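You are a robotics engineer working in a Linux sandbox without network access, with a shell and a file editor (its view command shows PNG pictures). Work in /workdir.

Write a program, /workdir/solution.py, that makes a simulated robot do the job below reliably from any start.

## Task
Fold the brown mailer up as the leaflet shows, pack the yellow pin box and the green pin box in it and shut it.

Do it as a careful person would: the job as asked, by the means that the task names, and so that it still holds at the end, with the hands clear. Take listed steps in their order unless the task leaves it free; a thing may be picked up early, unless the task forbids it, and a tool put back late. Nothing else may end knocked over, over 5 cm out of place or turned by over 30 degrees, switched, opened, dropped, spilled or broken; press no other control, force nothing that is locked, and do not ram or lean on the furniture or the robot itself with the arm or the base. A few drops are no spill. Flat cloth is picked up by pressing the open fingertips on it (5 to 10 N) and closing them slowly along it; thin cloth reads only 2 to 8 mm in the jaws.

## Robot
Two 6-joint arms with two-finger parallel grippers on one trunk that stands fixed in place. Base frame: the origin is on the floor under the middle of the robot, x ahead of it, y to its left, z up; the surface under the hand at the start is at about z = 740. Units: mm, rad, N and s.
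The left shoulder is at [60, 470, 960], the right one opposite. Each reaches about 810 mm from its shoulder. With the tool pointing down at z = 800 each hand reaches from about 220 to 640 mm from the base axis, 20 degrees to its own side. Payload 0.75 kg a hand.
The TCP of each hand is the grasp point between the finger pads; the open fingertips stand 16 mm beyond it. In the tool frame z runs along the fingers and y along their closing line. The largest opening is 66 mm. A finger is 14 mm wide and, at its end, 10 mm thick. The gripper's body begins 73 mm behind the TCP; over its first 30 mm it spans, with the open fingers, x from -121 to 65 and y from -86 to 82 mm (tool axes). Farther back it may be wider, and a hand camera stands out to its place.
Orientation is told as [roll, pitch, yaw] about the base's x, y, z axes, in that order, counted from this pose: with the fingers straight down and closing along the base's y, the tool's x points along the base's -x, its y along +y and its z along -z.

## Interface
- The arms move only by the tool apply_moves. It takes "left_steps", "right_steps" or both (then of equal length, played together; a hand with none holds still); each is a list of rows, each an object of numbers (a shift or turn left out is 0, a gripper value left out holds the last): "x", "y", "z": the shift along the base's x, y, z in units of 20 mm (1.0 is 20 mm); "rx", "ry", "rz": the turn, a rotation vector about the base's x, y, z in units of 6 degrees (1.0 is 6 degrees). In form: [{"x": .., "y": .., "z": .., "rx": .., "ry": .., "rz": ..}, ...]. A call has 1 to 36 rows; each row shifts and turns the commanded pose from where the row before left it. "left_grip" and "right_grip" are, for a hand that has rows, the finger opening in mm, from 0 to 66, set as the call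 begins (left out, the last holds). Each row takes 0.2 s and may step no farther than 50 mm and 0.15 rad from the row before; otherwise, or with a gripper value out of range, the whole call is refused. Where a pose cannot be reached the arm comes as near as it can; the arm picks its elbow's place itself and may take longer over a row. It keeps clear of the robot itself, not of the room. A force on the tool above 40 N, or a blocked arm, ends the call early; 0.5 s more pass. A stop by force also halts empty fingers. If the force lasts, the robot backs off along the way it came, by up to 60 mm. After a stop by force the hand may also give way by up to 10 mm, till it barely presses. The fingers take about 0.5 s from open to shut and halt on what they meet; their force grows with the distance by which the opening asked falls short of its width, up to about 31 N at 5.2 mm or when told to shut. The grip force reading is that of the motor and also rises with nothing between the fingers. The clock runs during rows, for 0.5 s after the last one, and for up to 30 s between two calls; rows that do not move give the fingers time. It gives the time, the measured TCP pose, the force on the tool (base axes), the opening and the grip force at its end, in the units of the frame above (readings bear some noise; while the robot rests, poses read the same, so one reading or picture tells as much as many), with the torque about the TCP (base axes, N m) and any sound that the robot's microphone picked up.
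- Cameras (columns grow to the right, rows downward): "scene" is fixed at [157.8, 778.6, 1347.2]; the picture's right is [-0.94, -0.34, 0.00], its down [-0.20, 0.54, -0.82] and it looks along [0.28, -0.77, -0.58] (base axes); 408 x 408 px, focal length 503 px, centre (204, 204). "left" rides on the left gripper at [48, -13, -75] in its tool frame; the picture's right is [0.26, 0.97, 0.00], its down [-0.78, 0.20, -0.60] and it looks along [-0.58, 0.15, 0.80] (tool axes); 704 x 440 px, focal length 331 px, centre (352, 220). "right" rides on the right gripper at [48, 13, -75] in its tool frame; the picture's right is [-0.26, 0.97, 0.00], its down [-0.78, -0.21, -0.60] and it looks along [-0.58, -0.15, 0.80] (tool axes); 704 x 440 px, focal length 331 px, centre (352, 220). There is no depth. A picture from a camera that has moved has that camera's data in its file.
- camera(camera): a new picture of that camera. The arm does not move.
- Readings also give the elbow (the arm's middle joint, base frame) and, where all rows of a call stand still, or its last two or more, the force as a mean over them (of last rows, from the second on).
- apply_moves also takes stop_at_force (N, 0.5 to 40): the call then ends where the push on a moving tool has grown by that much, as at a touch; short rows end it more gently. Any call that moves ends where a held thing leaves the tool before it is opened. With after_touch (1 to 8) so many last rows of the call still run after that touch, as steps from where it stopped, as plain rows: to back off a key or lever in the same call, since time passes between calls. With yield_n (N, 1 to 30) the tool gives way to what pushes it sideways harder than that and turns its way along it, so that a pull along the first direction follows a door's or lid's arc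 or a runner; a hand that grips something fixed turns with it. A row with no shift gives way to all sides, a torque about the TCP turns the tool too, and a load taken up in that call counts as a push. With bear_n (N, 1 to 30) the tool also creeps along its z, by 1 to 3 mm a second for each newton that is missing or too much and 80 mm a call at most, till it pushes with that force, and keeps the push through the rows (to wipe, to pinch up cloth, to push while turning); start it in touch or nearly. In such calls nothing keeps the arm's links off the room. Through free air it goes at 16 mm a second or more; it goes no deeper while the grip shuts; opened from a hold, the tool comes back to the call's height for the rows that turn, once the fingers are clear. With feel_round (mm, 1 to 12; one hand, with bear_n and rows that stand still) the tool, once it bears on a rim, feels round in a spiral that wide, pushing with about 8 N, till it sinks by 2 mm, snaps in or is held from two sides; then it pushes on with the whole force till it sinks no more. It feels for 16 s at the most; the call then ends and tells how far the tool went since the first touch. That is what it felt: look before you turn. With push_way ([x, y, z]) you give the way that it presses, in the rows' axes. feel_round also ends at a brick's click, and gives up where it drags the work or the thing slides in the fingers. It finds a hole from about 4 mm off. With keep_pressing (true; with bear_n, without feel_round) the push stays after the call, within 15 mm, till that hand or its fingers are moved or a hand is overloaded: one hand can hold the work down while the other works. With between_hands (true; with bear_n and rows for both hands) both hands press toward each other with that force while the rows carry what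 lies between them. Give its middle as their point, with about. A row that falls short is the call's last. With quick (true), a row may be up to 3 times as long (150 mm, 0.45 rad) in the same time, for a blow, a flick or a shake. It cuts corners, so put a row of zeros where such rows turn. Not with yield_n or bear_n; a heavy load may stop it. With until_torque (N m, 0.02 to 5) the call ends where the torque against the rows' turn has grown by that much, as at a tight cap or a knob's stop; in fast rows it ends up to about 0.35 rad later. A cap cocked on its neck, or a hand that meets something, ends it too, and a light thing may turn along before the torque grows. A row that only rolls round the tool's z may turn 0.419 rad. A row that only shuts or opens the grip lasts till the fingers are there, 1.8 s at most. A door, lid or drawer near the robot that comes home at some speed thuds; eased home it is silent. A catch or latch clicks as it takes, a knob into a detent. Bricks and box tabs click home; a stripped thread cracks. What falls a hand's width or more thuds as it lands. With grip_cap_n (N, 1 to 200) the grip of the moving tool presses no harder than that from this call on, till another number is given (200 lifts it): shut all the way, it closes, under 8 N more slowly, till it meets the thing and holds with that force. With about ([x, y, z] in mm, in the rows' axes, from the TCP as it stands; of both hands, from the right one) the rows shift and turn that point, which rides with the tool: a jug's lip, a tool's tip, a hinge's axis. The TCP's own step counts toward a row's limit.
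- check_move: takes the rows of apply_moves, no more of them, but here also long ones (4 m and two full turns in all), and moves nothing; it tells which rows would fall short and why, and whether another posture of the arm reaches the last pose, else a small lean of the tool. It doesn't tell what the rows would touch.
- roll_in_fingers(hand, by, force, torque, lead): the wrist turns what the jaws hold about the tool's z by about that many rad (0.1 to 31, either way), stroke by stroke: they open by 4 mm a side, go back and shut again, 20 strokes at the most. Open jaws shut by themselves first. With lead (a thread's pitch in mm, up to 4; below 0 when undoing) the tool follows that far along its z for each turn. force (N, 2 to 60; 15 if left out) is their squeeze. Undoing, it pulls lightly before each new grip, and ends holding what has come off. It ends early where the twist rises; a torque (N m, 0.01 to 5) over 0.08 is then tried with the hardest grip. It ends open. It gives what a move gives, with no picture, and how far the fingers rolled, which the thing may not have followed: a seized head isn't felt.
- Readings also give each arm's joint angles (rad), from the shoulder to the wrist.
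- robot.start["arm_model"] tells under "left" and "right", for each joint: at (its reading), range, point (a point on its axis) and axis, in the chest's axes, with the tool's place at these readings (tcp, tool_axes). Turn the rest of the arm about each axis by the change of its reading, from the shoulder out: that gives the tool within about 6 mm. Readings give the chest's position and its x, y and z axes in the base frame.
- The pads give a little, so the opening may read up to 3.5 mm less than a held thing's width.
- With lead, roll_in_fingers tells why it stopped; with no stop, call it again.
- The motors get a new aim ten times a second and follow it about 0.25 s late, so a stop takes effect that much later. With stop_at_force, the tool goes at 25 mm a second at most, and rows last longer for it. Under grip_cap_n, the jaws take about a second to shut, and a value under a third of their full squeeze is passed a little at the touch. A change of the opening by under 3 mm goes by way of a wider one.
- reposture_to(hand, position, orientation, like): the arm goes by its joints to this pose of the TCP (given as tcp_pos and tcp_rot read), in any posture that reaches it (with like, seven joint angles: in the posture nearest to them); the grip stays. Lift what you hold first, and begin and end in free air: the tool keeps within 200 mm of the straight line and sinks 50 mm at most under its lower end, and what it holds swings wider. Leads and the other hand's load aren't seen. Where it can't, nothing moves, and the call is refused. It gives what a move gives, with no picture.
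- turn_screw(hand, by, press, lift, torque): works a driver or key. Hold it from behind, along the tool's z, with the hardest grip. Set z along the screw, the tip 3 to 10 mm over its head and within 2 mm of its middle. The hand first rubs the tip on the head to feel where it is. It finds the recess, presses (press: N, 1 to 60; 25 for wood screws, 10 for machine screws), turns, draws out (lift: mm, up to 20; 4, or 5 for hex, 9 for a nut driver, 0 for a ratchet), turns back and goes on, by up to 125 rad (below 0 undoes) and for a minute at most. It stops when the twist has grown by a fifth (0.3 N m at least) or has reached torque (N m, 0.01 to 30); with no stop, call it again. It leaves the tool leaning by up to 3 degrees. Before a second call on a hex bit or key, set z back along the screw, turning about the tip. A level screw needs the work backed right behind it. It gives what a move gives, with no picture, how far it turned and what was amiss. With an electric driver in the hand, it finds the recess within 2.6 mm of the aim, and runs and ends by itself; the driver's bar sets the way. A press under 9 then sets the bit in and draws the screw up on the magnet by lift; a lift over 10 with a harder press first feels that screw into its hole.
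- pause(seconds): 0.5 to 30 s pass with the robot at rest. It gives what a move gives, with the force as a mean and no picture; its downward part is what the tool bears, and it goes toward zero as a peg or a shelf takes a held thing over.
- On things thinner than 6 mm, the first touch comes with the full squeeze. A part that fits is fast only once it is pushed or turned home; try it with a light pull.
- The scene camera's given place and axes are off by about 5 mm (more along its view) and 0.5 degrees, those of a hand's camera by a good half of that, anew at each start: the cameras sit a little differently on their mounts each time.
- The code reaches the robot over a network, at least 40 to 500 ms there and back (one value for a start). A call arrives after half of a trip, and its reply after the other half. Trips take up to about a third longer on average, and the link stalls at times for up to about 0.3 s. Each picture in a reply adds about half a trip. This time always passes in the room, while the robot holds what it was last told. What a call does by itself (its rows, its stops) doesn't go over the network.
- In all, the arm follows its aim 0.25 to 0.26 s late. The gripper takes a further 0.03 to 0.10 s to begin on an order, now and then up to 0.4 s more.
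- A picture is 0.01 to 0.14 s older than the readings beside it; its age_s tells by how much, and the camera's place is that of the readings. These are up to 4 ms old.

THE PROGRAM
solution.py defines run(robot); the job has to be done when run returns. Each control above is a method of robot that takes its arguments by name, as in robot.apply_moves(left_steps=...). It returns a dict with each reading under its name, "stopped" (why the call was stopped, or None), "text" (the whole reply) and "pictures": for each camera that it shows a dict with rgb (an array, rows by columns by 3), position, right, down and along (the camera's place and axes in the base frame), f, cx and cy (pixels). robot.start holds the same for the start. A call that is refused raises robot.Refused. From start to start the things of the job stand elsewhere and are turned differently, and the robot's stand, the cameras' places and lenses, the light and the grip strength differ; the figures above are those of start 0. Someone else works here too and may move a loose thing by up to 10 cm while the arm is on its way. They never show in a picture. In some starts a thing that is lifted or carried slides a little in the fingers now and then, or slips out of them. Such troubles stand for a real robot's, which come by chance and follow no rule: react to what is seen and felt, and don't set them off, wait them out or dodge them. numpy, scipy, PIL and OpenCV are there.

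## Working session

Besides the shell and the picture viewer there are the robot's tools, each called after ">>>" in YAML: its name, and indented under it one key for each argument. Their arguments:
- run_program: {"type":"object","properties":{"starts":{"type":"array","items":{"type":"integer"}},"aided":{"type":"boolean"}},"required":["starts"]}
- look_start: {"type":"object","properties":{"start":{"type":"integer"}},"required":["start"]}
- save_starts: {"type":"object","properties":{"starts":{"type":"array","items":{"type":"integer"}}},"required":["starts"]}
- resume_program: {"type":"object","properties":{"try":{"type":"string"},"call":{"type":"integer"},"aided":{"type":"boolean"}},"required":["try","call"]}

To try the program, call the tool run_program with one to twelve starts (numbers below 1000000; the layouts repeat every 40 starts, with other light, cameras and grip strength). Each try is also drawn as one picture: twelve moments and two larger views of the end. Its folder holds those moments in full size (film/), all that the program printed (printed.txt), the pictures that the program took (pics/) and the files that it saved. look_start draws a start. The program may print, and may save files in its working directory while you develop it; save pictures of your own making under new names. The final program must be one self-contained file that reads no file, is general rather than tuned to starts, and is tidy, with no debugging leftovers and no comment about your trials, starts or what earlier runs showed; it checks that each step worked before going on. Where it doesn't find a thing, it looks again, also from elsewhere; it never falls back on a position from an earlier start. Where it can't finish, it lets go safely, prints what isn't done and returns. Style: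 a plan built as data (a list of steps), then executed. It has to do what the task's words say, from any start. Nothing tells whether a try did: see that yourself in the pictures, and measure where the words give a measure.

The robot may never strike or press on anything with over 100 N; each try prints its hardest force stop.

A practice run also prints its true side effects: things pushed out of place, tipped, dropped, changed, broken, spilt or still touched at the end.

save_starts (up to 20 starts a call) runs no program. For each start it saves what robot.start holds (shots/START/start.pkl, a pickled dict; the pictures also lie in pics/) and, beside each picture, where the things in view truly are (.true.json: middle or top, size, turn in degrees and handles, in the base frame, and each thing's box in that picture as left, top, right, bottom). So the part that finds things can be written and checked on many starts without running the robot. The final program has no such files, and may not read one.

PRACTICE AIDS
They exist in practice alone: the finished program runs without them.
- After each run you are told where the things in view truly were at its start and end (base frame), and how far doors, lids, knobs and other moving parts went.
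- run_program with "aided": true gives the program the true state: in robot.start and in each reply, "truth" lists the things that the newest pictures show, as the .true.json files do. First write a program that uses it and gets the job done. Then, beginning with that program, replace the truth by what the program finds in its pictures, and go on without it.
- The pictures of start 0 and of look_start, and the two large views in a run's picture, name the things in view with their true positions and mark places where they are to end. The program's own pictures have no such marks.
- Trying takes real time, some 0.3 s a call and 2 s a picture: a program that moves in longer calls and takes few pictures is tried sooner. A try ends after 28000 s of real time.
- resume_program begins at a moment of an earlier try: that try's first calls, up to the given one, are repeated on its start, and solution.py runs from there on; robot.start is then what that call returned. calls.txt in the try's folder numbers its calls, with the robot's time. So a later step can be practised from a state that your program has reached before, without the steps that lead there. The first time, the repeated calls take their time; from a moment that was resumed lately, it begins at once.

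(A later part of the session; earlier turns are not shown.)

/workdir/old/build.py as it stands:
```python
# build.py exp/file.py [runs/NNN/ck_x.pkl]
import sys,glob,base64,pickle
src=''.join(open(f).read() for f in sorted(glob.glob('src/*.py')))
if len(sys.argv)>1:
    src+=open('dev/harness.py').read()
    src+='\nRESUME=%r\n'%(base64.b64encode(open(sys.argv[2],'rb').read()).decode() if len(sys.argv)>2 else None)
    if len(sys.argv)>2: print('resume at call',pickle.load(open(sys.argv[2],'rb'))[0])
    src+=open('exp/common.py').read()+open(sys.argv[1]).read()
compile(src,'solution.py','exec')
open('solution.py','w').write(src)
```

```bash
cd /workdir && wc -l src/*.py && cat src/g_job.py
```

```text
  239 src/a_kin.py
  118 src/b_hands.py
  229 src/c_vision.py
   78 src/d_mailer.py
  207 src/e_sight.py
  573 src/g_job.py
  157 src/h_pins.py
  143 src/i_plan.py
 1744 total


# ------------------------------------------------------------------ poses of the fingertips

PAD = np.array([[x, y, 0] for x in (-7, 7) for y in (-9.5, 9.5)])      # corners of the shut fingers' end


def tool(pos, lean=0, toward=0, spin=0):
    """Fingers spun about the vertical and then leant over, so that they point down and to the heading toward."""
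    return frame(turn(np.radians(lean) * vec(sind(toward), -cosd(toward), 0)) @ rot_z(spin) @ DOWN, pos)


def from_side(hand, x, y, z, lean, spin=-90):
    """A pose that points inward, given for the left hand and mirrored for the right."""
    side = SIDE[hand]
    return tool((x, side * y, z), lean, -90 * side, spin * side)


def against(name, angles, spot, like, off=0):
    """Shut fingers, turned as in the pose like, whose foremost corner touches a spot on a panel's outside."""
    panel = panel_pose(name, angles)
    corners = PAD @ like[:3, :3].T
    return frame(like[:3, :3], apply(panel, (*spot, -off)) - corners[(corners @ panel[:3, 2]).argmax()])


def shifted(pose, x=0, y=0, z=0):
    return frame(pos=(x, y, z)) @ pose


# ------------------------------------------------------------------ the state of the job

class Job:
    """What is known of the mailer and the pin boxes, and moves given in the mailer's frame."""

    def __init__(self, robot):
        self.hands = Hands(robot)
        self.arms = self.hands.arms
        self.box = None                                 # the mailer's frame
        self.angles = dict.fromkeys(CREASES, 0.0)       # degrees by which each crease is folded
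        self.unsure = {}                                # creases to be measured anew, with their possible range
        self.pins = {}                                  # poses of the pin boxes
        self.lost = set()                               # pin boxes whose places are not known

    def where(self, hand):
        return inverse(self.box) @ self.arms[hand].pose

    def move(self, ways, push=None, **options):
        ways = {hand: [self.box @ pose for pose in (way if isinstance(way, list) else [way])]
                for hand, way in ways.items()}
        push = {hand: self.box[:3, :3] @ force for hand, force in (push or {}).items()}
        self.hands.move(ways, push=push, **options)

    def pinch(self, hand, least, most, what):
        """Shut the fingers and check by their opening that they hold what they should."""
        self.hands.grip({hand: 0})
        if not least <= self.arms[hand].opening <= most:
            raise Trouble("the %s hand has missed the %s" % (hand, what))

    def expect(self, name, likely, least, most):
        self.angles[name] = likely
        self.unsure[name] = (least, most)

    def lookout(self, hand):
        """From where this hand sees the mailer, in the base frame."""
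        middle = np.clip(self.box[:3, 3], (310, -80, 0), (420, 40, 1000))
        return shifted(from_side(hand, 70 if self.angles["back wall"] < 30 else -20, 215, 140, 38), *middle)

    def observe(self, hands=HANDS):
        """Look at the mailer from the side with these hands, and update its pose and its creases."""
        away = [hand for hand in hands if self.arms[hand].opening < 60
                or np.linalg.norm(gap(self.arms[hand].pose, self.lookout(hand))[:3]) > 15]
        if away:
            self.hands.move({hand: self.lookout(hand) for hand in away}, step=45, grips=dict.fromkeys(away, 66))
        if self.measure([self.hands.look(hand) for hand in hands]):
            return
        if len(hands) == 1 or not any(self.measure(views) for views in self.look_around()):
            raise Trouble("the mailer is not to be seen")

    def measure(self, views):
        """Fit the model to these pictures, if need be with more creases in doubt. Returns whether it fits."""
        fit = fit_mailer(views, self.box, self.angles, self.unsure)
        if fit.agreement < 0.8:
            fit = max([fit] + [fit_mailer(views, self.box, self.angles, {name: (-10, 110), **self.unsure})
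                               for name in ("back wall", "lid", "tuck flap", "front wall")],
                      key=lambda other: other.agreement + 0.05 * (other is fit))
        if fit.agreement > 0.55:
            self.box, self.angles, self.unsure = fit.box, fit.angles, {}
        return fit.agreement > 0.55

    def look_around(self):
        """Pictures of all cameras, with the hands at one high place after another."""
        for x, y, lean in ((380, 230, 12), (370, 420, 15), (340, 130, 18), (470, 330, 0)):
            with suppress(Trouble):
                self.hands.move({hand: tool((x, SIDE[hand] * y, TABLE + 260), lean, 180) for hand in HANDS}, step=45,
                                grips=dict.fromkeys(HANDS, 66))
            yield [self.hands.look(name) for name in CAMERAS]

    def check_hold(self, holder):
        """Measure the mailer with the free hand, and make sure that the holder has it where it should."""
        before = self.box
        self.observe([OTHER[holder]])
        if np.linalg.norm(gap(before, self.box)[:2]) > 12:
            raise Trouble("the mailer has moved")


# ------------------------------------------------------------------ moving and holding the mailer

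WORK_LINE = -20
NEAR, FAR, MIDDLE = 332, 408, 357      # how far ahead the mailer lies for the back wall, the other walls, the lid


def work_spot(job, x):
    return frame(pos=(x, WORK_LINE, job.box[2, 3]))


def slide_spots(job, hand):
    """Where this hand may press to slide the mailer, best first: x, y, z and the fingers' lean and spin."""
    spots = [(-15, 145), (-15, 185), (35, 185)]
    if job.angles["back wall"] < 10:
        spots += [(35, 145), (78, 112), (-78, 112), (165, 100)]
    return [(*spot, CARD, 36, -90) for spot in spots] + [(10, 190, CARD, 4, -175)]


def slide_track(job, hand, way):
    """This hand's poses for a slide: over its spot, just over it, and on it all along. None if it has no spot."""
    for x, y, z, lean, spin in slide_spots(job, hand):
        on = [shifted(from_side(hand, 0, -7 * cosd(lean), 7 * sind(lean), lean, spin),
                      *apply(moved(job.box, way * share), (x, SIDE[hand] * y, z)))
              for share in np.linspace(0, 1, int(abs(way[5]) / 0.15) + 2)]
        track = [shifted(on[0], z=60), shifted(on[0], z=8), *on]
        if job.hands.reaches(hand, track, 0.04):
            return track
    return None


def slide(job, target):
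    """Press on both sides of the mailer and slide it to the target, or as far toward it as the hands can follow."""
    for share in (1, 0.6, 0.3):
        way = gap(job.box, target) * share
        tracks = {hand: slide_track(job, hand, way) for hand in HANDS}
        if all(tracks.values()):
            break
    else:
        raise Trouble("the mailer lies out of reach")
    job.hands.move({hand: poses[:2] for hand, poses in tracks.items()}, step=35, grips=dict.fromkeys(HANDS, 0))
    job.hands.move({hand: poses[2] for hand, poses in tracks.items()}, step=3, push=dict.fromkeys(HANDS, -12 * UP))
    job.hands.move({hand: poses[3:] for hand, poses in tracks.items()}, step=12,
                   push={hand: 6 * unit((poses[-1] - poses[2])[:3, 3] + 1e-3) - 12 * UP for hand, poses in tracks.items()})
    job.box = moved(job.box, way)
    job.hands.move({hand: [shifted(poses[-1], z=z) for z in (15, 50)] for hand, poses in tracks.items()}, step=20)


def drag(job, target):
    """Take the mailer by its front wall and move it to the target."""
    hand = "left" if job.box[1, 3] > WORK_LINE - 10 else "right"
    hold_front(job, hand, 0)
    held = inverse(job.box) @ job.arms[hand].goal_pose
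    job.hands.move({hand: target @ held}, step=10, touching=[hand])
    job.box = job.arms[hand].pose @ inverse(held)
    job.box = frame(rot_z(heading(job.box)), (*job.box[:2, 3], target[2, 3]))
    let_front_go(job, hand)


def bring(job, x):
    """See to it that the mailer lies squarely at this work spot."""
    slack = vec(13, 16, np.radians(5)) * (3.5 if job.angles["lid"] > 15 else 1)     # a lowered lid leaves no hold
    for _ in range(6):
        target = work_spot(job, x)
        off = gap(job.box, target)
        if (abs(off[[0, 1, 5]]) < slack).all():
            return
        flat = all(job.angles[hand + " outer wall"] < 10 for hand in HANDS)
        (slide if flat else drag)(job, target)
        job.observe()
    raise Trouble("the mailer does not slide into place")


def press_down(job, hand, x, y, opening, lean, force):
    """Hold the flat card down with the fingertips."""
    def pose(out, above):
        return from_side(hand, x, y + out, CARD + 7 * sind(lean) + above, lean)

    job.move({hand: [pose(70, 40), pose(0, 7)]}, step=35, grips={hand: opening})
    job.move({hand: pose(0, 0)}, step=3)
    job.hands.bear(hand, -force * UP)
    job.check_hold(hand)


def lift_off(job, hand):
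    """Take a hand that presses on the card up and away to its side."""
    now = job.where(hand)
    job.move({hand: [shifted(now, z=8), shifted(now, y=SIDE[hand] * 175 - now[1, 3], z=55)]}, step=20)


def wall_offset(angle, height):
    """How far a wall that is folded by this angle stands outside its crease at a height."""
    return height * cosd(angle) / sind(angle)


def hold_front(job, hand, force):
    """Pinch the front wall from above, set it upright and press the mailer on the table with it."""
    def pose(x, z):
        return from_side(hand, x, 48 + 0.4 * (z - 38), z, 35)

    x = -51.5 - wall_offset(job.angles["front wall"], 50)
    job.move({hand: [from_side(hand, x, 130, 115, 35), pose(x, 85), pose(x, 62)]}, step=30, grips={hand: 34})
    job.move({hand: pose(-51.5, 38)}, step=8, settle=1.5)
    job.pinch(hand, 1, 6, "front wall")
    if force:
        job.hands.bear(hand, -force * UP)
    job.angles["front wall"] = 90
    job.check_hold(hand)


def let_front_go(job, hand):
    job.hands.grip({hand: 24})
    job.move({hand: [from_side(hand, -51.5, 70, 90, 35), from_side(hand, -45, 140, 120, 35)]})


def hold_back(job, hand):
    """Pinch the foot of the lid from the side, and with it set the back wall upright."""
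    def pose(x, y):
        return from_side(hand, 52 + x, y, 70 + 0.3 * (y - 72), 64)

    x = wall_offset(job.angles["back wall"], 95)
    job.move({hand: [pose(x - 30, 190), pose(x, 165)]}, step=35, grips={hand: 48})
    job.move({hand: [pose(x, 125), pose(0.8 * x, 95), pose(0, 72)]}, step=12, settle=1.5)
    job.pinch(hand, 1, 6, "lid")
    job.hands.bear(hand, -4 * UP)
    job.angles["back wall"] = 90
    job.check_hold(hand)


def let_back_go(job, hand):
    job.hands.grip({hand: 40})
    job.move({hand: from_side(hand, 52, 175, 105, 64)}, step=20)


# ------------------------------------------------------------------ the front and the back wall

def pry(job, hand, edge, inward, length, spin, force, top):
    """Lift the edge of a flat panel by pushing against it with the side of the shut fingers while they rise."""
    edge, inward = vec(*edge, 0), vec(*inward, 0)
    toward = np.degrees(np.arctan2(-inward[1], -inward[0]))

    def pose(depth, z):
        return tool(edge + inward * (depth - 9.5) + z * UP, 2, toward, spin)

    def reached():
        point = job.where(hand)[:3, 3]
        return (point - edge) @ inward + 9.5, point[2]

    job.move({hand: pose(-9, 40)}, step=35, grips={hand: 0})
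    job.move({hand: pose(-7, 4)}, step=12)
    job.move({hand: pose(-6, -1.5)}, step=2, push={hand: -3 * UP})
    job.move({hand: pose(1, reached()[1] - 0.5)}, step=2, push={hand: 0.8 * force * inward - 4 * UP})
    depth, floor = reached()
    arc = [pose(depth + length * (1 - cosd(a)) + min(a, 6) / 6, floor + length * sind(a))
           for a in (2, 4, 7, 11, 16, *np.linspace(22, top, 5))]
    job.move({hand: arc[:5]}, step=6, push={hand: force * inward})
    job.move({hand: arc[5:]}, step=6, push={hand: force * inward}, touching=[hand])
    depth, z = reached()
    job.move({hand: [pose(depth - 14, z), pose(depth - 16, z + 25)]}, step=10)


def insist(job, hand, pose, push, most, rounds):
    """Push harder toward a pose until the hand gets there or the force is used up. Returns that force."""
    arm = job.arms[hand]
    for _ in range(rounds):
        error = (job.box @ pose - arm.pose)[:3, 3]
        if np.linalg.norm(error) < 2.5:
            break
        jac = arm.forward(arm.q)[1][:3]
        push = push + 0.8 * np.linalg.solve(jac @ (jac / arm.STIFFNESS).T, error) @ job.box[:3, :3]
        push *= min(1, most / np.linalg.norm(push))
        job.move({hand: pose}, step=3, push={hand: push})
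    return push


def crease_force(angle, inward):
    """The force that a wall's crease takes at this angle; inward is the way that the wall folds along x."""
    return 0.058 * angle * vec(inward * sind(angle), 0, cosd(angle))


def lift_wing(job):
    """Bend the lid's right wing up, to have something to take the lid by."""
    press_down(job, "left", 160, 50, 40, 40, 15)
    for k in range(4):
        job.expect("right lid wing", 22, -2, 50)
        pry(job, "right", (166, -128), (0, 1), 46, 0, 11 + k, 48)
        job.observe(["right"])
        if job.angles["right lid wing"] > 14:
            break
    lift_off(job, "left")
    job.observe()
    if job.angles["right lid wing"] < 12:
        raise Trouble("the lid's wing does not come up")


def raise_lid(job):
    """Take the lid by its wing and swing it up about the back wall's crease."""
    def low(y, z, lean=40):
        return tool((168, y, z), lean, 90) @ frame(pos=(0, 22, 0))

    def wing(wall, bend, out=30):
        """The wrist stops turning a little before the wing does."""
        at, turned = (panel_pose("right lid wing", {"back wall": angle, "right lid wing": bend})
                      @ tool((168, -82 - out, 1.5), 90, 90) for angle in (wall, min(wall, 96)))
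        return frame(turned[:3, :3], at[:3, 3])

    job.move({"right": [low(-165, 70), low(-150, 35), low(-140, 10)]}, step=30, grips={"right": 44})
    job.move({"right": low(-138, 5)}, step=3, push={"right": -2 * UP})
    job.expect("right lid wing", 0, -30, 50)
    job.move({"right": [low(-124, 5.5), low(-118, 15, 44), low(-104, 20, 46)]}, step=4, touching=HANDS)
    job.move({"right": wing(0, 44, 28)}, step=8, grips={"right": 0}, touching=HANDS)
    job.pinch("right", 1, 6, "lid's wing")
    job.expect("back wall", 60, 0, 85)
    swing = ((10, 40), (25, 32), (45, 20), (70, 0), (90, -15), (106, -25), (124, -30))
    job.move({"right": [wing(*at) for at in swing]}, step=10, touching=HANDS)
    job.hands.wait(6)
    job.move({"right": [wing(106, -25), wing(90, -15), wing(72, -5)]}, step=12, touching=HANDS)
    job.hands.grip({"right": 36})
    job.move({"right": wing(70, -5, 85)})


def crease_back(job):
    """Push the back wall over as far as it goes, so that it springs back no farther than upright."""
    def behind(angle, off=0, y=-76):
        lean, toward = np.interp(angle, (64, 110, 155), (61, 58, 50)), np.interp(angle, (110, 155), (121, 112))
        spot = (51.5 + np.interp(angle, (50, 110, 168), (50, 48, 52)), y)
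        return against("back wall", {"back wall": angle}, spot, tool((0, 0, 0), lean, toward, toward), off)

    start = job.angles["back wall"]
    job.move({"right": [shifted(behind(start, 14, -185), z=25), behind(start, 14, -160)]}, step=35,
             grips={"right": 0})
    job.move({"right": behind(start, 8)}, step=12)
    job.expect("back wall", 88, 40, 110)
    for ear in ("left back ear", "right back ear"):
        job.expect(ear, -12, -45, 5)
    for part in ((start, 90), (105, 120), (132, 144), (156, 168)):
        push = crease_force(part[-1], -1) + 0.03 * part[-1] * vec(-cosd(part[-1]), 0, -sind(part[-1]))
        job.move({"right": [behind(a) for a in part]}, step=6, push={"right": push})
    for force in (16, 22):
        job.move({"right": behind(168)}, step=3, push={"right": force * vec(-0.25, 0, -0.97)})
    job.hands.wait(20)
    job.move({"right": [behind(130), behind(110), behind(96), behind(84, 10), behind(84, 22, -165)]}, step=10,
             touching=HANDS)
    lift_off(job, "left")


def fold_back_wall(job):
    if job.angles["back wall"] < 35 and job.angles["right lid wing"] < 14:
        lift_wing(job)
    press_down(job, "left", -40, 84, 50, 52, 19)
    if job.angles["back wall"] < 35:
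        raise_lid(job)
        job.observe(["right"])
        if job.angles["back wall"] < 35:
            raise Trouble("the lid has slipped away")
    crease_back(job)


def crease_front(job):
    """Push the lifted front wall over as far as it goes, with the side of the shut fingers."""
    def before(angle, off=0):
        lean = np.interp(angle, (25, 70, 145), (4, 14, 26))
        along, normal = vec(-cosd(angle), 0, sind(angle)), vec(sind(angle), 0, cosd(angle))
        edge = vec(-51.5, 24, 1.5) + 54.8 * along - 1.5 * normal
        corner = edge + 11 * (vec(sind(lean), 0, -cosd(lean)) if angle + lean < 90 else -along)
        return tool(corner - (9.5 + off) * vec(cosd(lean), 0, sind(lean)), lean, 0,
                    np.interp(angle, (60, 130), (-88, -66)))

    def force(angle):
        return crease_force(angle, 1) + 3.5 * vec(cosd(angle), 0, -sind(angle))

    start = job.angles["front wall"]
    job.move({"right": [FRONT_WAY, shifted(before(start, 10), z=35)]}, step=35, grips={"right": 0})
    job.move({"right": before(start, 7)}, step=10)
    job.expect("front wall", 90, 0, 110)
    for ear in ("left front ear", "right front ear"):
        job.expect(ear, -22, -50, 5)
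    job.move({"right": before(start)}, step=6, push={"right": force(start)})
    for part in ((30, 50, 65), (80, 95), (110, 124), (135, 148)):
        angles = [a for a in part if a > start + 5]
        if angles:
            job.move({"right": [before(a) for a in angles]}, step=6, push={"right": force(part[-1])})
    insist(job, "right", before(152), force(148), 24, 3)
    job.hands.wait(25)
    job.move({"right": [before(130), before(110), before(90), before(80, 6), shifted(before(80, 6), z=35)]}, step=10,
             touching=HANDS)
    job.move({"right": FRONT_WAY}, step=35)


FRONT_WAY = tool((-105, -150, 100), 0, 0, -10)      # the right hand passes here on its way round the front wall


def fold_front_wall(job):
    press_down(job, "left", 17, 86, 4, 52, 19)
    for k in range(5):
        if job.angles["front wall"] > 9:
            break
        job.expect("front wall", 15, -2, 40)
        job.move({"right": FRONT_WAY}, step=45, grips={"right": 0})
        pry(job, "right", (-106.3, 52), (1, 0), 54.8, -90, 9 + k, 46)
        job.move({"right": FRONT_WAY}, step=45)
        job.observe(["right"])
    if job.angles["front wall"] <= 9:
        raise Trouble("the front wall does not come up")
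    crease_front(job)
    lift_off(job, "left")


# ------------------------------------------------------------------ the ears and the side walls

def fold_ear(job, hand, end):
    """Sweep an ear inward with one finger and pinch it flat on its wall, from where it springs back square."""
    name, holder, out = "%s %s ear" % (hand, end), OTHER[hand], 1 if end == "back" else -1
    lean, height = (64, 30) if end == "back" else (30, 28)

    def pose(x, y, above=0):
        """The inner finger's face is at x outside the wall."""
        return from_side(hand, out * (52.5 + x + 22), y, height + above, lean)

    if end == "back":
        hold_back(job, holder)
    else:
        hold_front(job, holder, 6)
    job.move({hand: [pose(0, 200, 60), pose(58, 170, 25)]}, step=35, grips={hand: 44})
    job.move({hand: pose(58, 110)}, step=15)
    job.expect(name, 30, -45, 75)
    job.move({hand: [pose(28, 110), pose(0, 116), pose(-18, 108), pose(-25, 92), pose(-22, 73)]}, step=8)
    job.pinch(hand, 3.3, 9, name)
    job.hands.grip({hand: 44})
    job.move({hand: [pose(-22, 100, 5), pose(-22, 175, 40)]}, step=18)
    job.expect(name, 89, 88, 90)
    (let_back_go if end == "back" else let_front_go)(job, holder)


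def nudge_back_wall(job, hand):
    """Push the lid a little forward, so that the back wall stands upright."""
    def pose(x, y):
        return from_side(hand, x, y, 113, 55)

    job.move({hand: [pose(40, 190), pose(105, 160), pose(100, 108)]}, step=35, grips={hand: 0})
    job.move({hand: [pose(70, 108), pose(50, 106)]}, step=10)
    job.move({hand: [pose(62, 108), pose(75, 112)]}, step=4)
    job.move({hand: [pose(78, 165), pose(20, 195)]}, step=35)
    job.angles["back wall"] = 88


def fold_side_wall(job, hand):
    """Scoop a side flap up, roll it over the ears, squeeze it and press it down until its tab clicks home."""
    holder, side = OTHER[hand], SIDE[hand]
    creases = [hand + " " + part for part in ("outer wall", "wall top", "inner wall")]

    def pose(y, z, lean, spin=-180):
        return from_side(hand, -22, y, z, lean, spin)

    hold_front(job, holder, 0)
    if job.angles["back wall"] < 87:
        nudge_back_wall(job, hand)
    held = inverse(job.box) @ job.arms[holder].goal_pose
    tilted = frame(pos=(0, -side * 93, 0)) @ frame(rot_x(side * 7)) @ frame(pos=(0, side * 93, 2)) @ held
    job.move({hand: pose(240, 50, 45, -90)}, step=35, grips={hand: 0})
    for crease in creases:
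        job.expect(crease, 45, 0, 105)
    job.move({holder: tilted, hand: pose(230, 12, 45, -90)}, step=8)
    job.move({hand: [pose(200, 13, 45, -90), pose(198, 26, 45, -90), pose(183, 46, 45, -90)]}, step=8)
    job.move({holder: held}, step=4)
    job.move({hand: [pose(155, 70, 25, -125), pose(122, 85, 12, -170)]}, step=10)
    job.move({hand: [pose(122, 85, 12), pose(100, 78, 12)]}, step=8, grips={hand: 56})
    job.move({hand: [pose(91, 58, 12), pose(88, 42, 5)]}, step=6)
    job.move({hand: [pose(83, 28, 0), pose(82, 14, -6)]}, step=5, grips={hand: 36})
    clicks = job.hands.clicks
    job.move({hand: pose(88, 16, -3)}, grips={hand: 0}, touching=[hand])
    job.pinch(hand, 5, 16, "side wall")
    job.move({hand: pose(89.7, 16, 0)}, step=3, touching=[hand])
    job.hands.grip({hand: 0}, grip_cap_n=5)
    height = job.where(hand)[2, 3]
    for k in range(6):
        if job.hands.clicks == clicks:
            job.move({hand: pose(89.7, height - 1.5 * k, 0)}, step=1, push={hand: -(8 + 2 * k) * UP})
    job.hands.grip({hand: 26}, grip_cap_n=200)
    job.move({hand: [pose(88, 72, 0), pose(150, 110, 15, -140)]}, step=20)
    if job.hands.clicks > clicks:
        for crease, angle in zip(creases, (90, 80, 99)):
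            job.expect(crease, angle, angle - 1, angle + 1)
    let_front_go(job, holder)


# ------------------------------------------------------------------ the lid

def bend_tuck(job):
    """Take the tuck flap from the side and roll it well forward."""
    def pose(angle, y=58, out=28):
        bent = panel_pose("tuck flap", {"back wall": job.angles["back wall"], "tuck flap": angle})
        upright = panel_pose("tuck flap", {"back wall": 90})
        return bent @ inverse(upright) @ from_side("right", 51.5, y, 156.1 + out, 86, 90)

    hold_front(job, "left", 10)
    start = job.angles["tuck flap"]
    way = [from_side("right", 10, 210, 170, 40, 0), pose(start, 150)]
    job.move({"right": way}, step=35, grips={"right": 40})
    job.move({"right": pose(start)}, step=15, settle=1.5)
    job.pinch("right", 1, 6, "tuck flap")
    job.expect("tuck flap", 60, 0, 90)
    roll = [pose(a) for a in (*np.linspace(start, 122, 7)[1:], 105, 85, 65)]
    job.move({"right": roll}, step=10, touching=HANDS)
    job.hands.grip({"right": 30})
    job.move({"right": [pose(65, 150), *way[:1]]}, step=25)
    let_front_go(job, "left")


def bend_wing(job, hand):
    """Sweep a wing inward with one finger and pinch it on the lid."""
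    name = hand + " lid wing"

    def pose(x, y, above=0):
        """The inner finger's face is at x behind the lid."""
        return from_side(hand, 53 + x + 22, y, 96 + above, 55)

    hold_front(job, OTHER[hand], 10)
    job.move({hand: [pose(-22, 180, 40), pose(25, 160, 15)]}, step=35, grips={hand: 44})
    job.move({hand: pose(25, 110)}, step=15)
    job.expect(name, 30, -30, 80)
    job.move({hand: [pose(-3, 108), pose(-20, 100), pose(-27, 85, 6), pose(-22, 62, 12)]}, step=8)
    job.pinch(hand, 3.3, 9, name)
    job.hands.wait(3)
    job.hands.grip({hand: 44})
    job.move({hand: [pose(-22, 95, 25), pose(-22, 175, 50)]}, step=18)
    job.expect(name, 102, 100, 104)
    let_front_go(job, OTHER[hand])


def shut_lid(job):
    """Draw the lid down with one finger on its tuck flap, which it guides in behind the front wall; the other finger
    then comes to bear on the lid and presses it home."""
    def finger_on(name, lid, tuck, x, lean, finger, off):
        """The nearer (-1) or the farther (1) fingertip touches a panel's outside."""
        spot = apply(panel_pose(name, {"back wall": 90, "lid": lid, "tuck flap": tuck}), (x, 7, -off))
        return tool(spot, lean, 0, 90) @ frame(pos=(0, 22 * finger, 0))

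    def on_tuck(lid, tuck, off=0):
        return finger_on("tuck flap", lid, tuck, 235, np.interp(lid + tuck, (70, 185), (3, 17)), -1, off)

    def on_lid(lid, x, off=0):
        return finger_on("lid", lid, 0, x, np.interp(lid, (70, 92), (17, 4)), 1, off)

    def backstop(off, y=15):
        return against("back wall", {"back wall": 90}, (95.5, y), tool((0, 0, 0), 60, -108, -108), off)

    def follow_backstop():
        job.box = job.box @ frame(pos=((job.where("left") - backstop(0))[0, 3], 0, 0))

    lid, tuck = job.angles["lid"], job.angles["tuck flap"]
    over = on_tuck(lid, tuck, 18)
    job.move({"right": [tool((-20, -150, 200), 15, 45, 90), shifted(over, z=15), over]}, step=35, grips={"right": 44})
    job.expect("lid", 90, -10, 95)
    job.expect("tuck flap", 89, 30, 110)
    job.move({"right": [on_tuck(np.interp(s, (0, 1), (lid, 38)), np.interp(s, (0, 1), (tuck, 80)))
                        for s in (0, 0.33, 0.67, 1)]}, step=8)
    job.move({"left": [shifted(backstop(20, 170), z=30), backstop(12)]}, step=30, grips={"left": 0})
    job.move({"left": backstop(-3)}, step=3)
    follow_backstop()
    for lid, tuck in ((42, 100), (45, 120), (45, 120), (52, 120), (60, 120), (69, 114)):
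        push = vec(-cosd(lid + tuck), 0, -sind(lid + tuck)) * (tuck - 55) / 14
        job.move({"right": on_tuck(lid, tuck), "left": backstop(0)}, step=4,
                 push={"right": push, "left": vec(-push[0], 0, 0)})
        follow_backstop()
    job.move({"right": [on_lid(71, 174), on_lid(73, 184), on_lid(82, 186)]}, step=3, push={"right": -2 * UP})
    job.move({"right": on_lid(92, 186)}, step=3, push={"right": -6 * UP})
    job.hands.wait(5)
    job.move({"right": on_lid(90, 186, 50), "left": [backstop(8), backstop(25, 170)]}, step=12)
```

```bash
cd /workdir && cat src/i_plan.py src/h_pins.py && cat dev/build.py
```

```text
# ------------------------------------------------------------------ finding things, and getting clear

SURVEY = (((60, 60), 150, 0, 10, 0), ((40, 60), 130, -60, 0, -25), ((60, 40), 140, -85, 15, -5),
          ((30, 60), 110, -25, -15, -10))     # spot aimed at, height, and the tool's yaw, pitch and roll


def survey_pose(job, hand, spot, height, yaw, pitch, roll):
    side = SIDE[hand]
    rot = rot_x(roll * side) @ rot_z(yaw * side) @ rot_y(pitch) @ DOWN
    ray = rot @ vec(-0.3, 0, 0.95)
    pos = apply(job.box, (spot[0], side * spot[1], 0)) + ray * height / ray[2]
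    pos[:2] = max(pos[0], 290), side * max(side * pos[1], side * job.box[1, 3] + 175, 40)
    reach = (pos - job.arms[hand].points[0]) * vec(1, 1, 0)
    pos -= unit(reach) * max(0, np.linalg.norm(reach) - 500)
    return frame(rot, pos)


def survey(job):
    """Look at the flat blank from several sides, and from that measure the arms' errors and the blank's pose."""
    views = []
    for stop in SURVEY:
        job.hands.move({hand: survey_pose(job, hand, *stop) for hand in HANDS}, step=45,
                       grips=dict.fromkeys(HANDS, 66))
        views += [job.hands.look(hand) for hand in HANDS]
    sightings = []
    for view in views:
        camera, info, agreeing, seen = fit_blank(view, inverse(job.box) @ view.pose, (40, 30, 20, 12, 8, 5, 4, 4))
        if agreeing > max(60, 0.6 * seen):
            sightings.append((view, camera, info))
    own = {hand: [view for view in views if view.name == hand] for hand in HANDS}
    before = {arm: (arm.offset, arm.mount) for arm in job.arms.values()}
    box = calibrate(job.arms, job.box, sightings, {hand: (own[hand][0], *fit_fingers(own[hand])) for hand in HANDS})
    good = [view.name for view, camera, _ in sightings
            if np.linalg.norm((view.pose @ inverse(camera) - box)[:3, 3]) < 6]
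    if min(map(good.count, HANDS)) < 3:
        for arm, (offset, mount) in before.items():
            arm.offset, arm.mount = offset, mount
        raise Trouble("the blank is not where it was seen")
    job.box = box
    learn_casts(views, box)
    return views


def find_things(job):
    """Find the blank, survey it, and find the pin boxes."""
    first = [] if job.box is not None else [[View(job.hands.robot.start["pictures"][name], job.arms, name, job.hands.casts)
                                             for name in CAMERAS]]
    for views in chain(first, job.look_around()):
        box = spot_blank(views)
        if box is not None:
            break
    else:
        raise Trouble("the mailer is nowhere to be seen")
    job.box = box
    learn_casts(views, box)
    views += survey(job)
    job.lost = set(PIN_COLOURS)
    find_pins(job, views)


def get_clear(job):
    """Let go, and take both hands back along their fingers and out to their sides."""
    for hand, arm in job.arms.items():
        if job.lost and 40 < arm.opening < 52:      # a pin box is set down, not dropped
            with suppress(Trouble):
                job.hands.move({hand: shifted(arm.pose, z=job.box[2, 3] + 6 - arm.pose[2, 3])}, step=4, stop_at_force=15)
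    job.hands.grip({hand: min(66, arm.opening + 24) for hand, arm in job.arms.items()}, grip_cap_n=200)
    for hand in HANDS if job.box is not None else ():
        now = job.where(hand)
        if now[2, 3] > 110 and SIDE[hand] * now[1, 3] > 170:
            continue
        back = now @ frame(pos=(0, 0, -55))
        aside = shifted(back, y=SIDE[hand] * max(0, 190 - SIDE[hand] * back[1, 3]), z=max(0, 120 - back[2, 3]))
        for pose in (back, aside):
            with suppress(Trouble):
                job.move({hand: pose}, step=15)


# ------------------------------------------------------------------ the plan

Step = namedtuple("Step", "title spot action arguments done")


def folded(name, least):
    return lambda job, *_: job.angles[name] >= least


def side_locked(job, hand):
    return job.angles[hand + " outer wall"] > 80 and job.angles[hand + " inner wall"] > 80


PLAN = [
    Step("find the mailer and the pin boxes", None, find_things, (), None),
    *[Step("move the %s pin box aside" % name, None, park, (name,), out_of_the_way) for name in PIN_COLOURS],
    Step("lay the blank straight", NEAR, survey, (), None),
    Step("fold the back wall up", NEAR, fold_back_wall, (), folded("back wall", 76)),
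    Step("fold the front wall up", FAR, fold_front_wall, (), folded("front wall", 76)),
    *[Step("fold the %s %s ear in" % (hand, end), FAR, fold_ear, (hand, end), folded("%s %s ear" % (hand, end), 80))
      for end in ("back", "front") for hand in HANDS],
    *[Step("roll the %s side wall in" % hand, FAR, fold_side_wall, (hand,), side_locked) for hand in HANDS[::-1]],
    *[Step("pack the %s pin box" % name, MIDDLE, pack, (name,), is_packed) for name in PIN_COLOURS],
    Step("bend the tuck flap", MIDDLE, bend_tuck, (), folded("tuck flap", 48)),
    *[Step("bend the %s wing" % hand, MIDDLE, bend_wing, (hand,), folded(hand + " lid wing", 87)) for hand in HANDS],
    Step("shut the lid", MIDDLE, shut_lid, (), folded("lid", 85)),
]
ATTEMPTS = 6


def carry_out(job, step):
    """Work at a step until it is seen to be done."""
    reason = "it does not hold"
    for _ in range(ATTEMPTS):
        if step.done and step.done(job, *step.arguments):
            return
        try:
            if step.spot:
                bring(job, step.spot)
            step.action(job, *step.arguments)
            if step.spot:
                job.observe()
            if not step.done:
                return
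        except Trouble as trouble:
            reason = str(trouble)
            get_clear(job)
            if step.spot:
                job.observe()
            find_pins(job)
    if not (step.done and step.done(job, *step.arguments)):
        raise Trouble(reason)


def run(robot):
    job = Job(robot)
    for k, step in enumerate(PLAN):
        try:
            carry_out(job, step)
        except (Trouble, robot.Refused) as trouble:
            print("Stopped: %s. Not done: %s." % (trouble, "; ".join(rest.title for rest in PLAN[k:])))
            return
    print("The mailer is folded, packed and shut.")


# ------------------------------------------------------------------ the pin boxes

def work_area(job):
    """Corners of the convex patches of table over which the blank slides or the hands come low."""
    way = gap(job.box, work_spot(job, NEAR))
    places = [moved(job.box, way * share) for share in np.linspace(0, 1, 12)]
    places += [work_spot(job, x) for x in np.linspace(NEAR, FAR + 15, 6)]
    patches = [apply(place, np.c_[corners, np.zeros(len(corners))])[:, :2]
               for place in places for corners in PANELS.values()]
    return patches + [np.array([(x, WORK_LINE + y) for x, y in ((372, -280), (525, -280), (525, 280), (372, 280))])]


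def clearance(patches, pin):
    """How far a pin box with this pose keeps from the patches."""
    rim = apply(pin, [(x, y, 0) for x in np.linspace(-37.5, 37.5, 5) for y in (-24, 0, 24)])[:, :2]
    return min(-cv2.pointPolygonTest(patch.astype(np.float32), tuple(map(float, point)), True)
               for patch in patches for point in rim)


def grasp(pin, spin, lean, roll, above):
    """Fingers across a pin box, turned to the heading spin and leaning along it."""
    return frame(rot_z(spin) @ rot_x(roll), pin[:3, 3] + above * UP) @ tool((0, 0, 0), lean, 180)


def choose_grasp(job, hand, pin, leans, spare=0.1):
    """The spin, lean and roll with which this hand reaches the pin box, or None."""
    side = SIDE[hand]
    spins = [-side * ((-side * heading(pin) - 10) % 180 + 10 + extra) for extra in (0, -180, 180)]
    for lean, roll in leans:
        for spin in spins:
            way = approach(job, hand, pin, spin, lean, roll) + [grasp(pin, spin, lean, roll, 5)]
            if -100 < -side * spin < 215 and job.hands.reaches(hand, way, spare):
                return spin, lean, roll
    return None


def approach(job, hand, pin, spin, lean, roll):
    """The way from where the hand is to above a pin box, with its turn taken in two halves."""
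    over = grasp(pin, spin, lean, roll, 75)
    now = job.arms[hand].pose
    middle = (now[:3, 3] + over[:3, 3]) / 2 * vec(1, 1, 0) + max(now[2, 3], over[2, 3] + 50) * UP
    spun = (SIDE[hand] * heading(now @ frame(DOWN)) + 240) % 360 - 240
    return [tool(middle, 0, 0, (spin + SIDE[hand] * spun) / 2), over]


def pick(job, name, hand, leans):
    """Take a pin box up. Returns how it is held."""
    for _ in range(4):
        pin = job.pins[name]
        held = choose_grasp(job, hand, pin, leans) or choose_grasp(job, hand, pin, leans, 0)
        if held is None:
            raise Trouble("the %s pin box is out of reach" % name)
        job.hands.move({hand: approach(job, hand, pin, *held)}, step=40, grips={hand: 66})
        see_pin(job, name, hand)
        off = gap(pin, job.pins[name])
        if np.linalg.norm(off[:2]) < 30 and abs(off[5]) < 0.3:
            break
    pin, held = job.pins[name], (held[0] + np.degrees(off[5]), *held[1:])
    job.hands.move({hand: grasp(pin, *held, 26)}, step=15, settle=1.5)
    job.hands.move({hand: grasp(pin, *held, 5)}, step=8)
    job.lost.add(name)
    job.pinch(hand, 43, 50, name + " pin box")
    return held


def carry(job, name, hand, way, **options):
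    job.hands.move({hand: way}, **options)
    if job.arms[hand].opening < 40:
        raise Trouble("the %s pin box has slipped out" % name)


PACKING = [(16, 0)]
ANY_LEAN = [(16, 0), (0, 0), (-16, 0), (30, 0), (-30, 0)] + [(lean, roll) for lean in (0, 25, -25) for roll in (12, -12)]


def hand_for(job, name):
    return "left" if job.pins[name][1, 3] > WORK_LINE else "right"


def out_of_the_way(job, name):
    pin = job.pins[name]
    return clearance(work_area(job), pin) > 10 and choose_grasp(job, hand_for(job, name), pin, PACKING) is not None


def park(job, name):
    """Set a pin box down beside the work area, where it is easy to take up again."""
    hand = hand_for(job, name)
    side = SIDE[hand]
    taken = work_area(job) + [apply(pin, PIN_CORNERS[:4])[:, :2] for other, pin in job.pins.items() if other != name]
    spots = [frame(pos=(312, WORK_LINE + side * y, job.box[2, 3])) for y in range(260, 520, 10)]
    spot = next((spot for spot in spots if clearance(taken, spot) > 20), spots[-1])
    spin, lean, roll = pick(job, name, hand, ANY_LEAN)
    pin = job.pins[name]
    middle = frame(pos=(pin[:3, 3] + spot[:3, 3]) / 2)
    carry(job, name, hand, [grasp(pin, spin, lean, roll, 28), grasp(middle, spin / 2, lean, roll, 28),
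                            grasp(spot, 0, lean, roll, 28)], step=20)
    carry(job, name, hand, grasp(spot, 0, lean, roll, 6), step=6)
    job.hands.grip({hand: 66})
    job.pins[name] = spot
    job.hands.move({hand: grasp(spot, 0, lean, roll, 75)}, step=25)
    see_pin(job, name, hand)


def is_packed(job, name):
    x, y, _ = (inverse(job.box) @ job.pins[name])[:3, 3]
    return abs(x) < 35 and abs(y) < 70


def pack(job, name):
    """Lay a pin box in its half of the mailer."""
    hand = hand_for(job, name)
    side = SIDE[hand]
    spin, lean, roll = pick(job, name, hand, PACKING)
    pin, final = job.pins[name], heading(job.box) - 180 * side
    inside = [(inverse(job.box) @ job.pins[other])[1, 3] for other in job.pins if is_packed(job, other)]
    half = -32 * np.sign(side * inside[0]) if inside else 32
    floor = 16 if inside and abs(inside[0]) < 17 else 0       # on top of the other, if that has come to lie in the middle

    def pose(x, y, z, turned=final):
        return grasp(job.box @ frame(pos=(x, side * y, 0)), turned, lean, roll, z)

    x, y, _ = (inverse(job.box) @ pin)[:3, 3]
    x, y = min(x, 60), max(side * y, 290 + 0.5 * np.clip(x + 40, 0, 100))      # where it can turn clear of the lid
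    carry(job, name, hand, [grasp(pin, spin, lean, roll, 48), pose(x, y, 48, spin),
                            pose(x, y, 48, (spin + final) / 2), pose(-20, 260, 48), pose(-25, 160, 48)], step=30)
    carry(job, name, hand, [pose(-20, 145, 78), pose(-8, half, 78)], step=25)
    carry(job, name, hand, pose(4, half, floor + 28), step=12, settle=1.5)
    job.hands.move({hand: pose(4, half, floor + 8.5)}, step=5)
    job.hands.grip({hand: 56})
    job.pins[name] = frame(rot_z(final), pose(4, half, floor + CARD)[:3, 3])
    job.hands.move({hand: pose(-6, half, 88)}, step=15)
    see_pin(job, name, hand)
    job.move({hand: from_side(hand, -30, 150, 130, 15, -135)}, step=35)


def see_pin(job, name, hand):
    """Measure a pin box with the hand that stands over it."""
    job.lost.add(name)
    pin = spot_pin([job.hands.look(hand)], name, job.pins[name][2, 3])
    if pin is None:
        raise Trouble("the %s pin box is not where it should be" % name)
    job.lost.remove(name)
    job.pins[name] = slid(pin, 0, 0, 180 * round((heading(job.pins[name]) - heading(pin)) / 180))


def find_pins(job, *pictures):
    """Look for the lost pin boxes, in the pictures at hand and then from other places."""
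    rounds = chain(pictures, job.look_around())
    while job.lost:
        views = next(rounds, None)
        if views is None:
            raise Trouble("the %s pin box is nowhere to be seen" % min(job.lost))
        for name in sorted(job.lost):
            job.pins[name] = spot_pin(views, name, job.box[2, 3])
        job.lost = {name for name in job.lost if job.pins[name] is None}
# build.py [MODE [STOP [runs/NNN/ck_x.pkl]]]   MODE: truth | see ; no args: the plain program
import sys,glob,base64,pickle
src=''.join(open(f).read() for f in sorted(glob.glob('src/*.py')))
if len(sys.argv)>1:
    ck=sys.argv[3] if len(sys.argv)>3 else None
    src+='\nMODE=%r;STOP=%d\n'%(sys.argv[1],int(sys.argv[2]) if len(sys.argv)>2 else 99)
    src+=open('dev/harness.py').read()
    src+='\nRESUME=%r\n'%(base64.b64encode(open(ck,'rb').read()).decode() if ck else None)
    if ck: print('resume at call',pickle.load(open(ck,'rb'))[0])
compile(src,'solution.py','exec')
open('solution.py','w').write(src)
```

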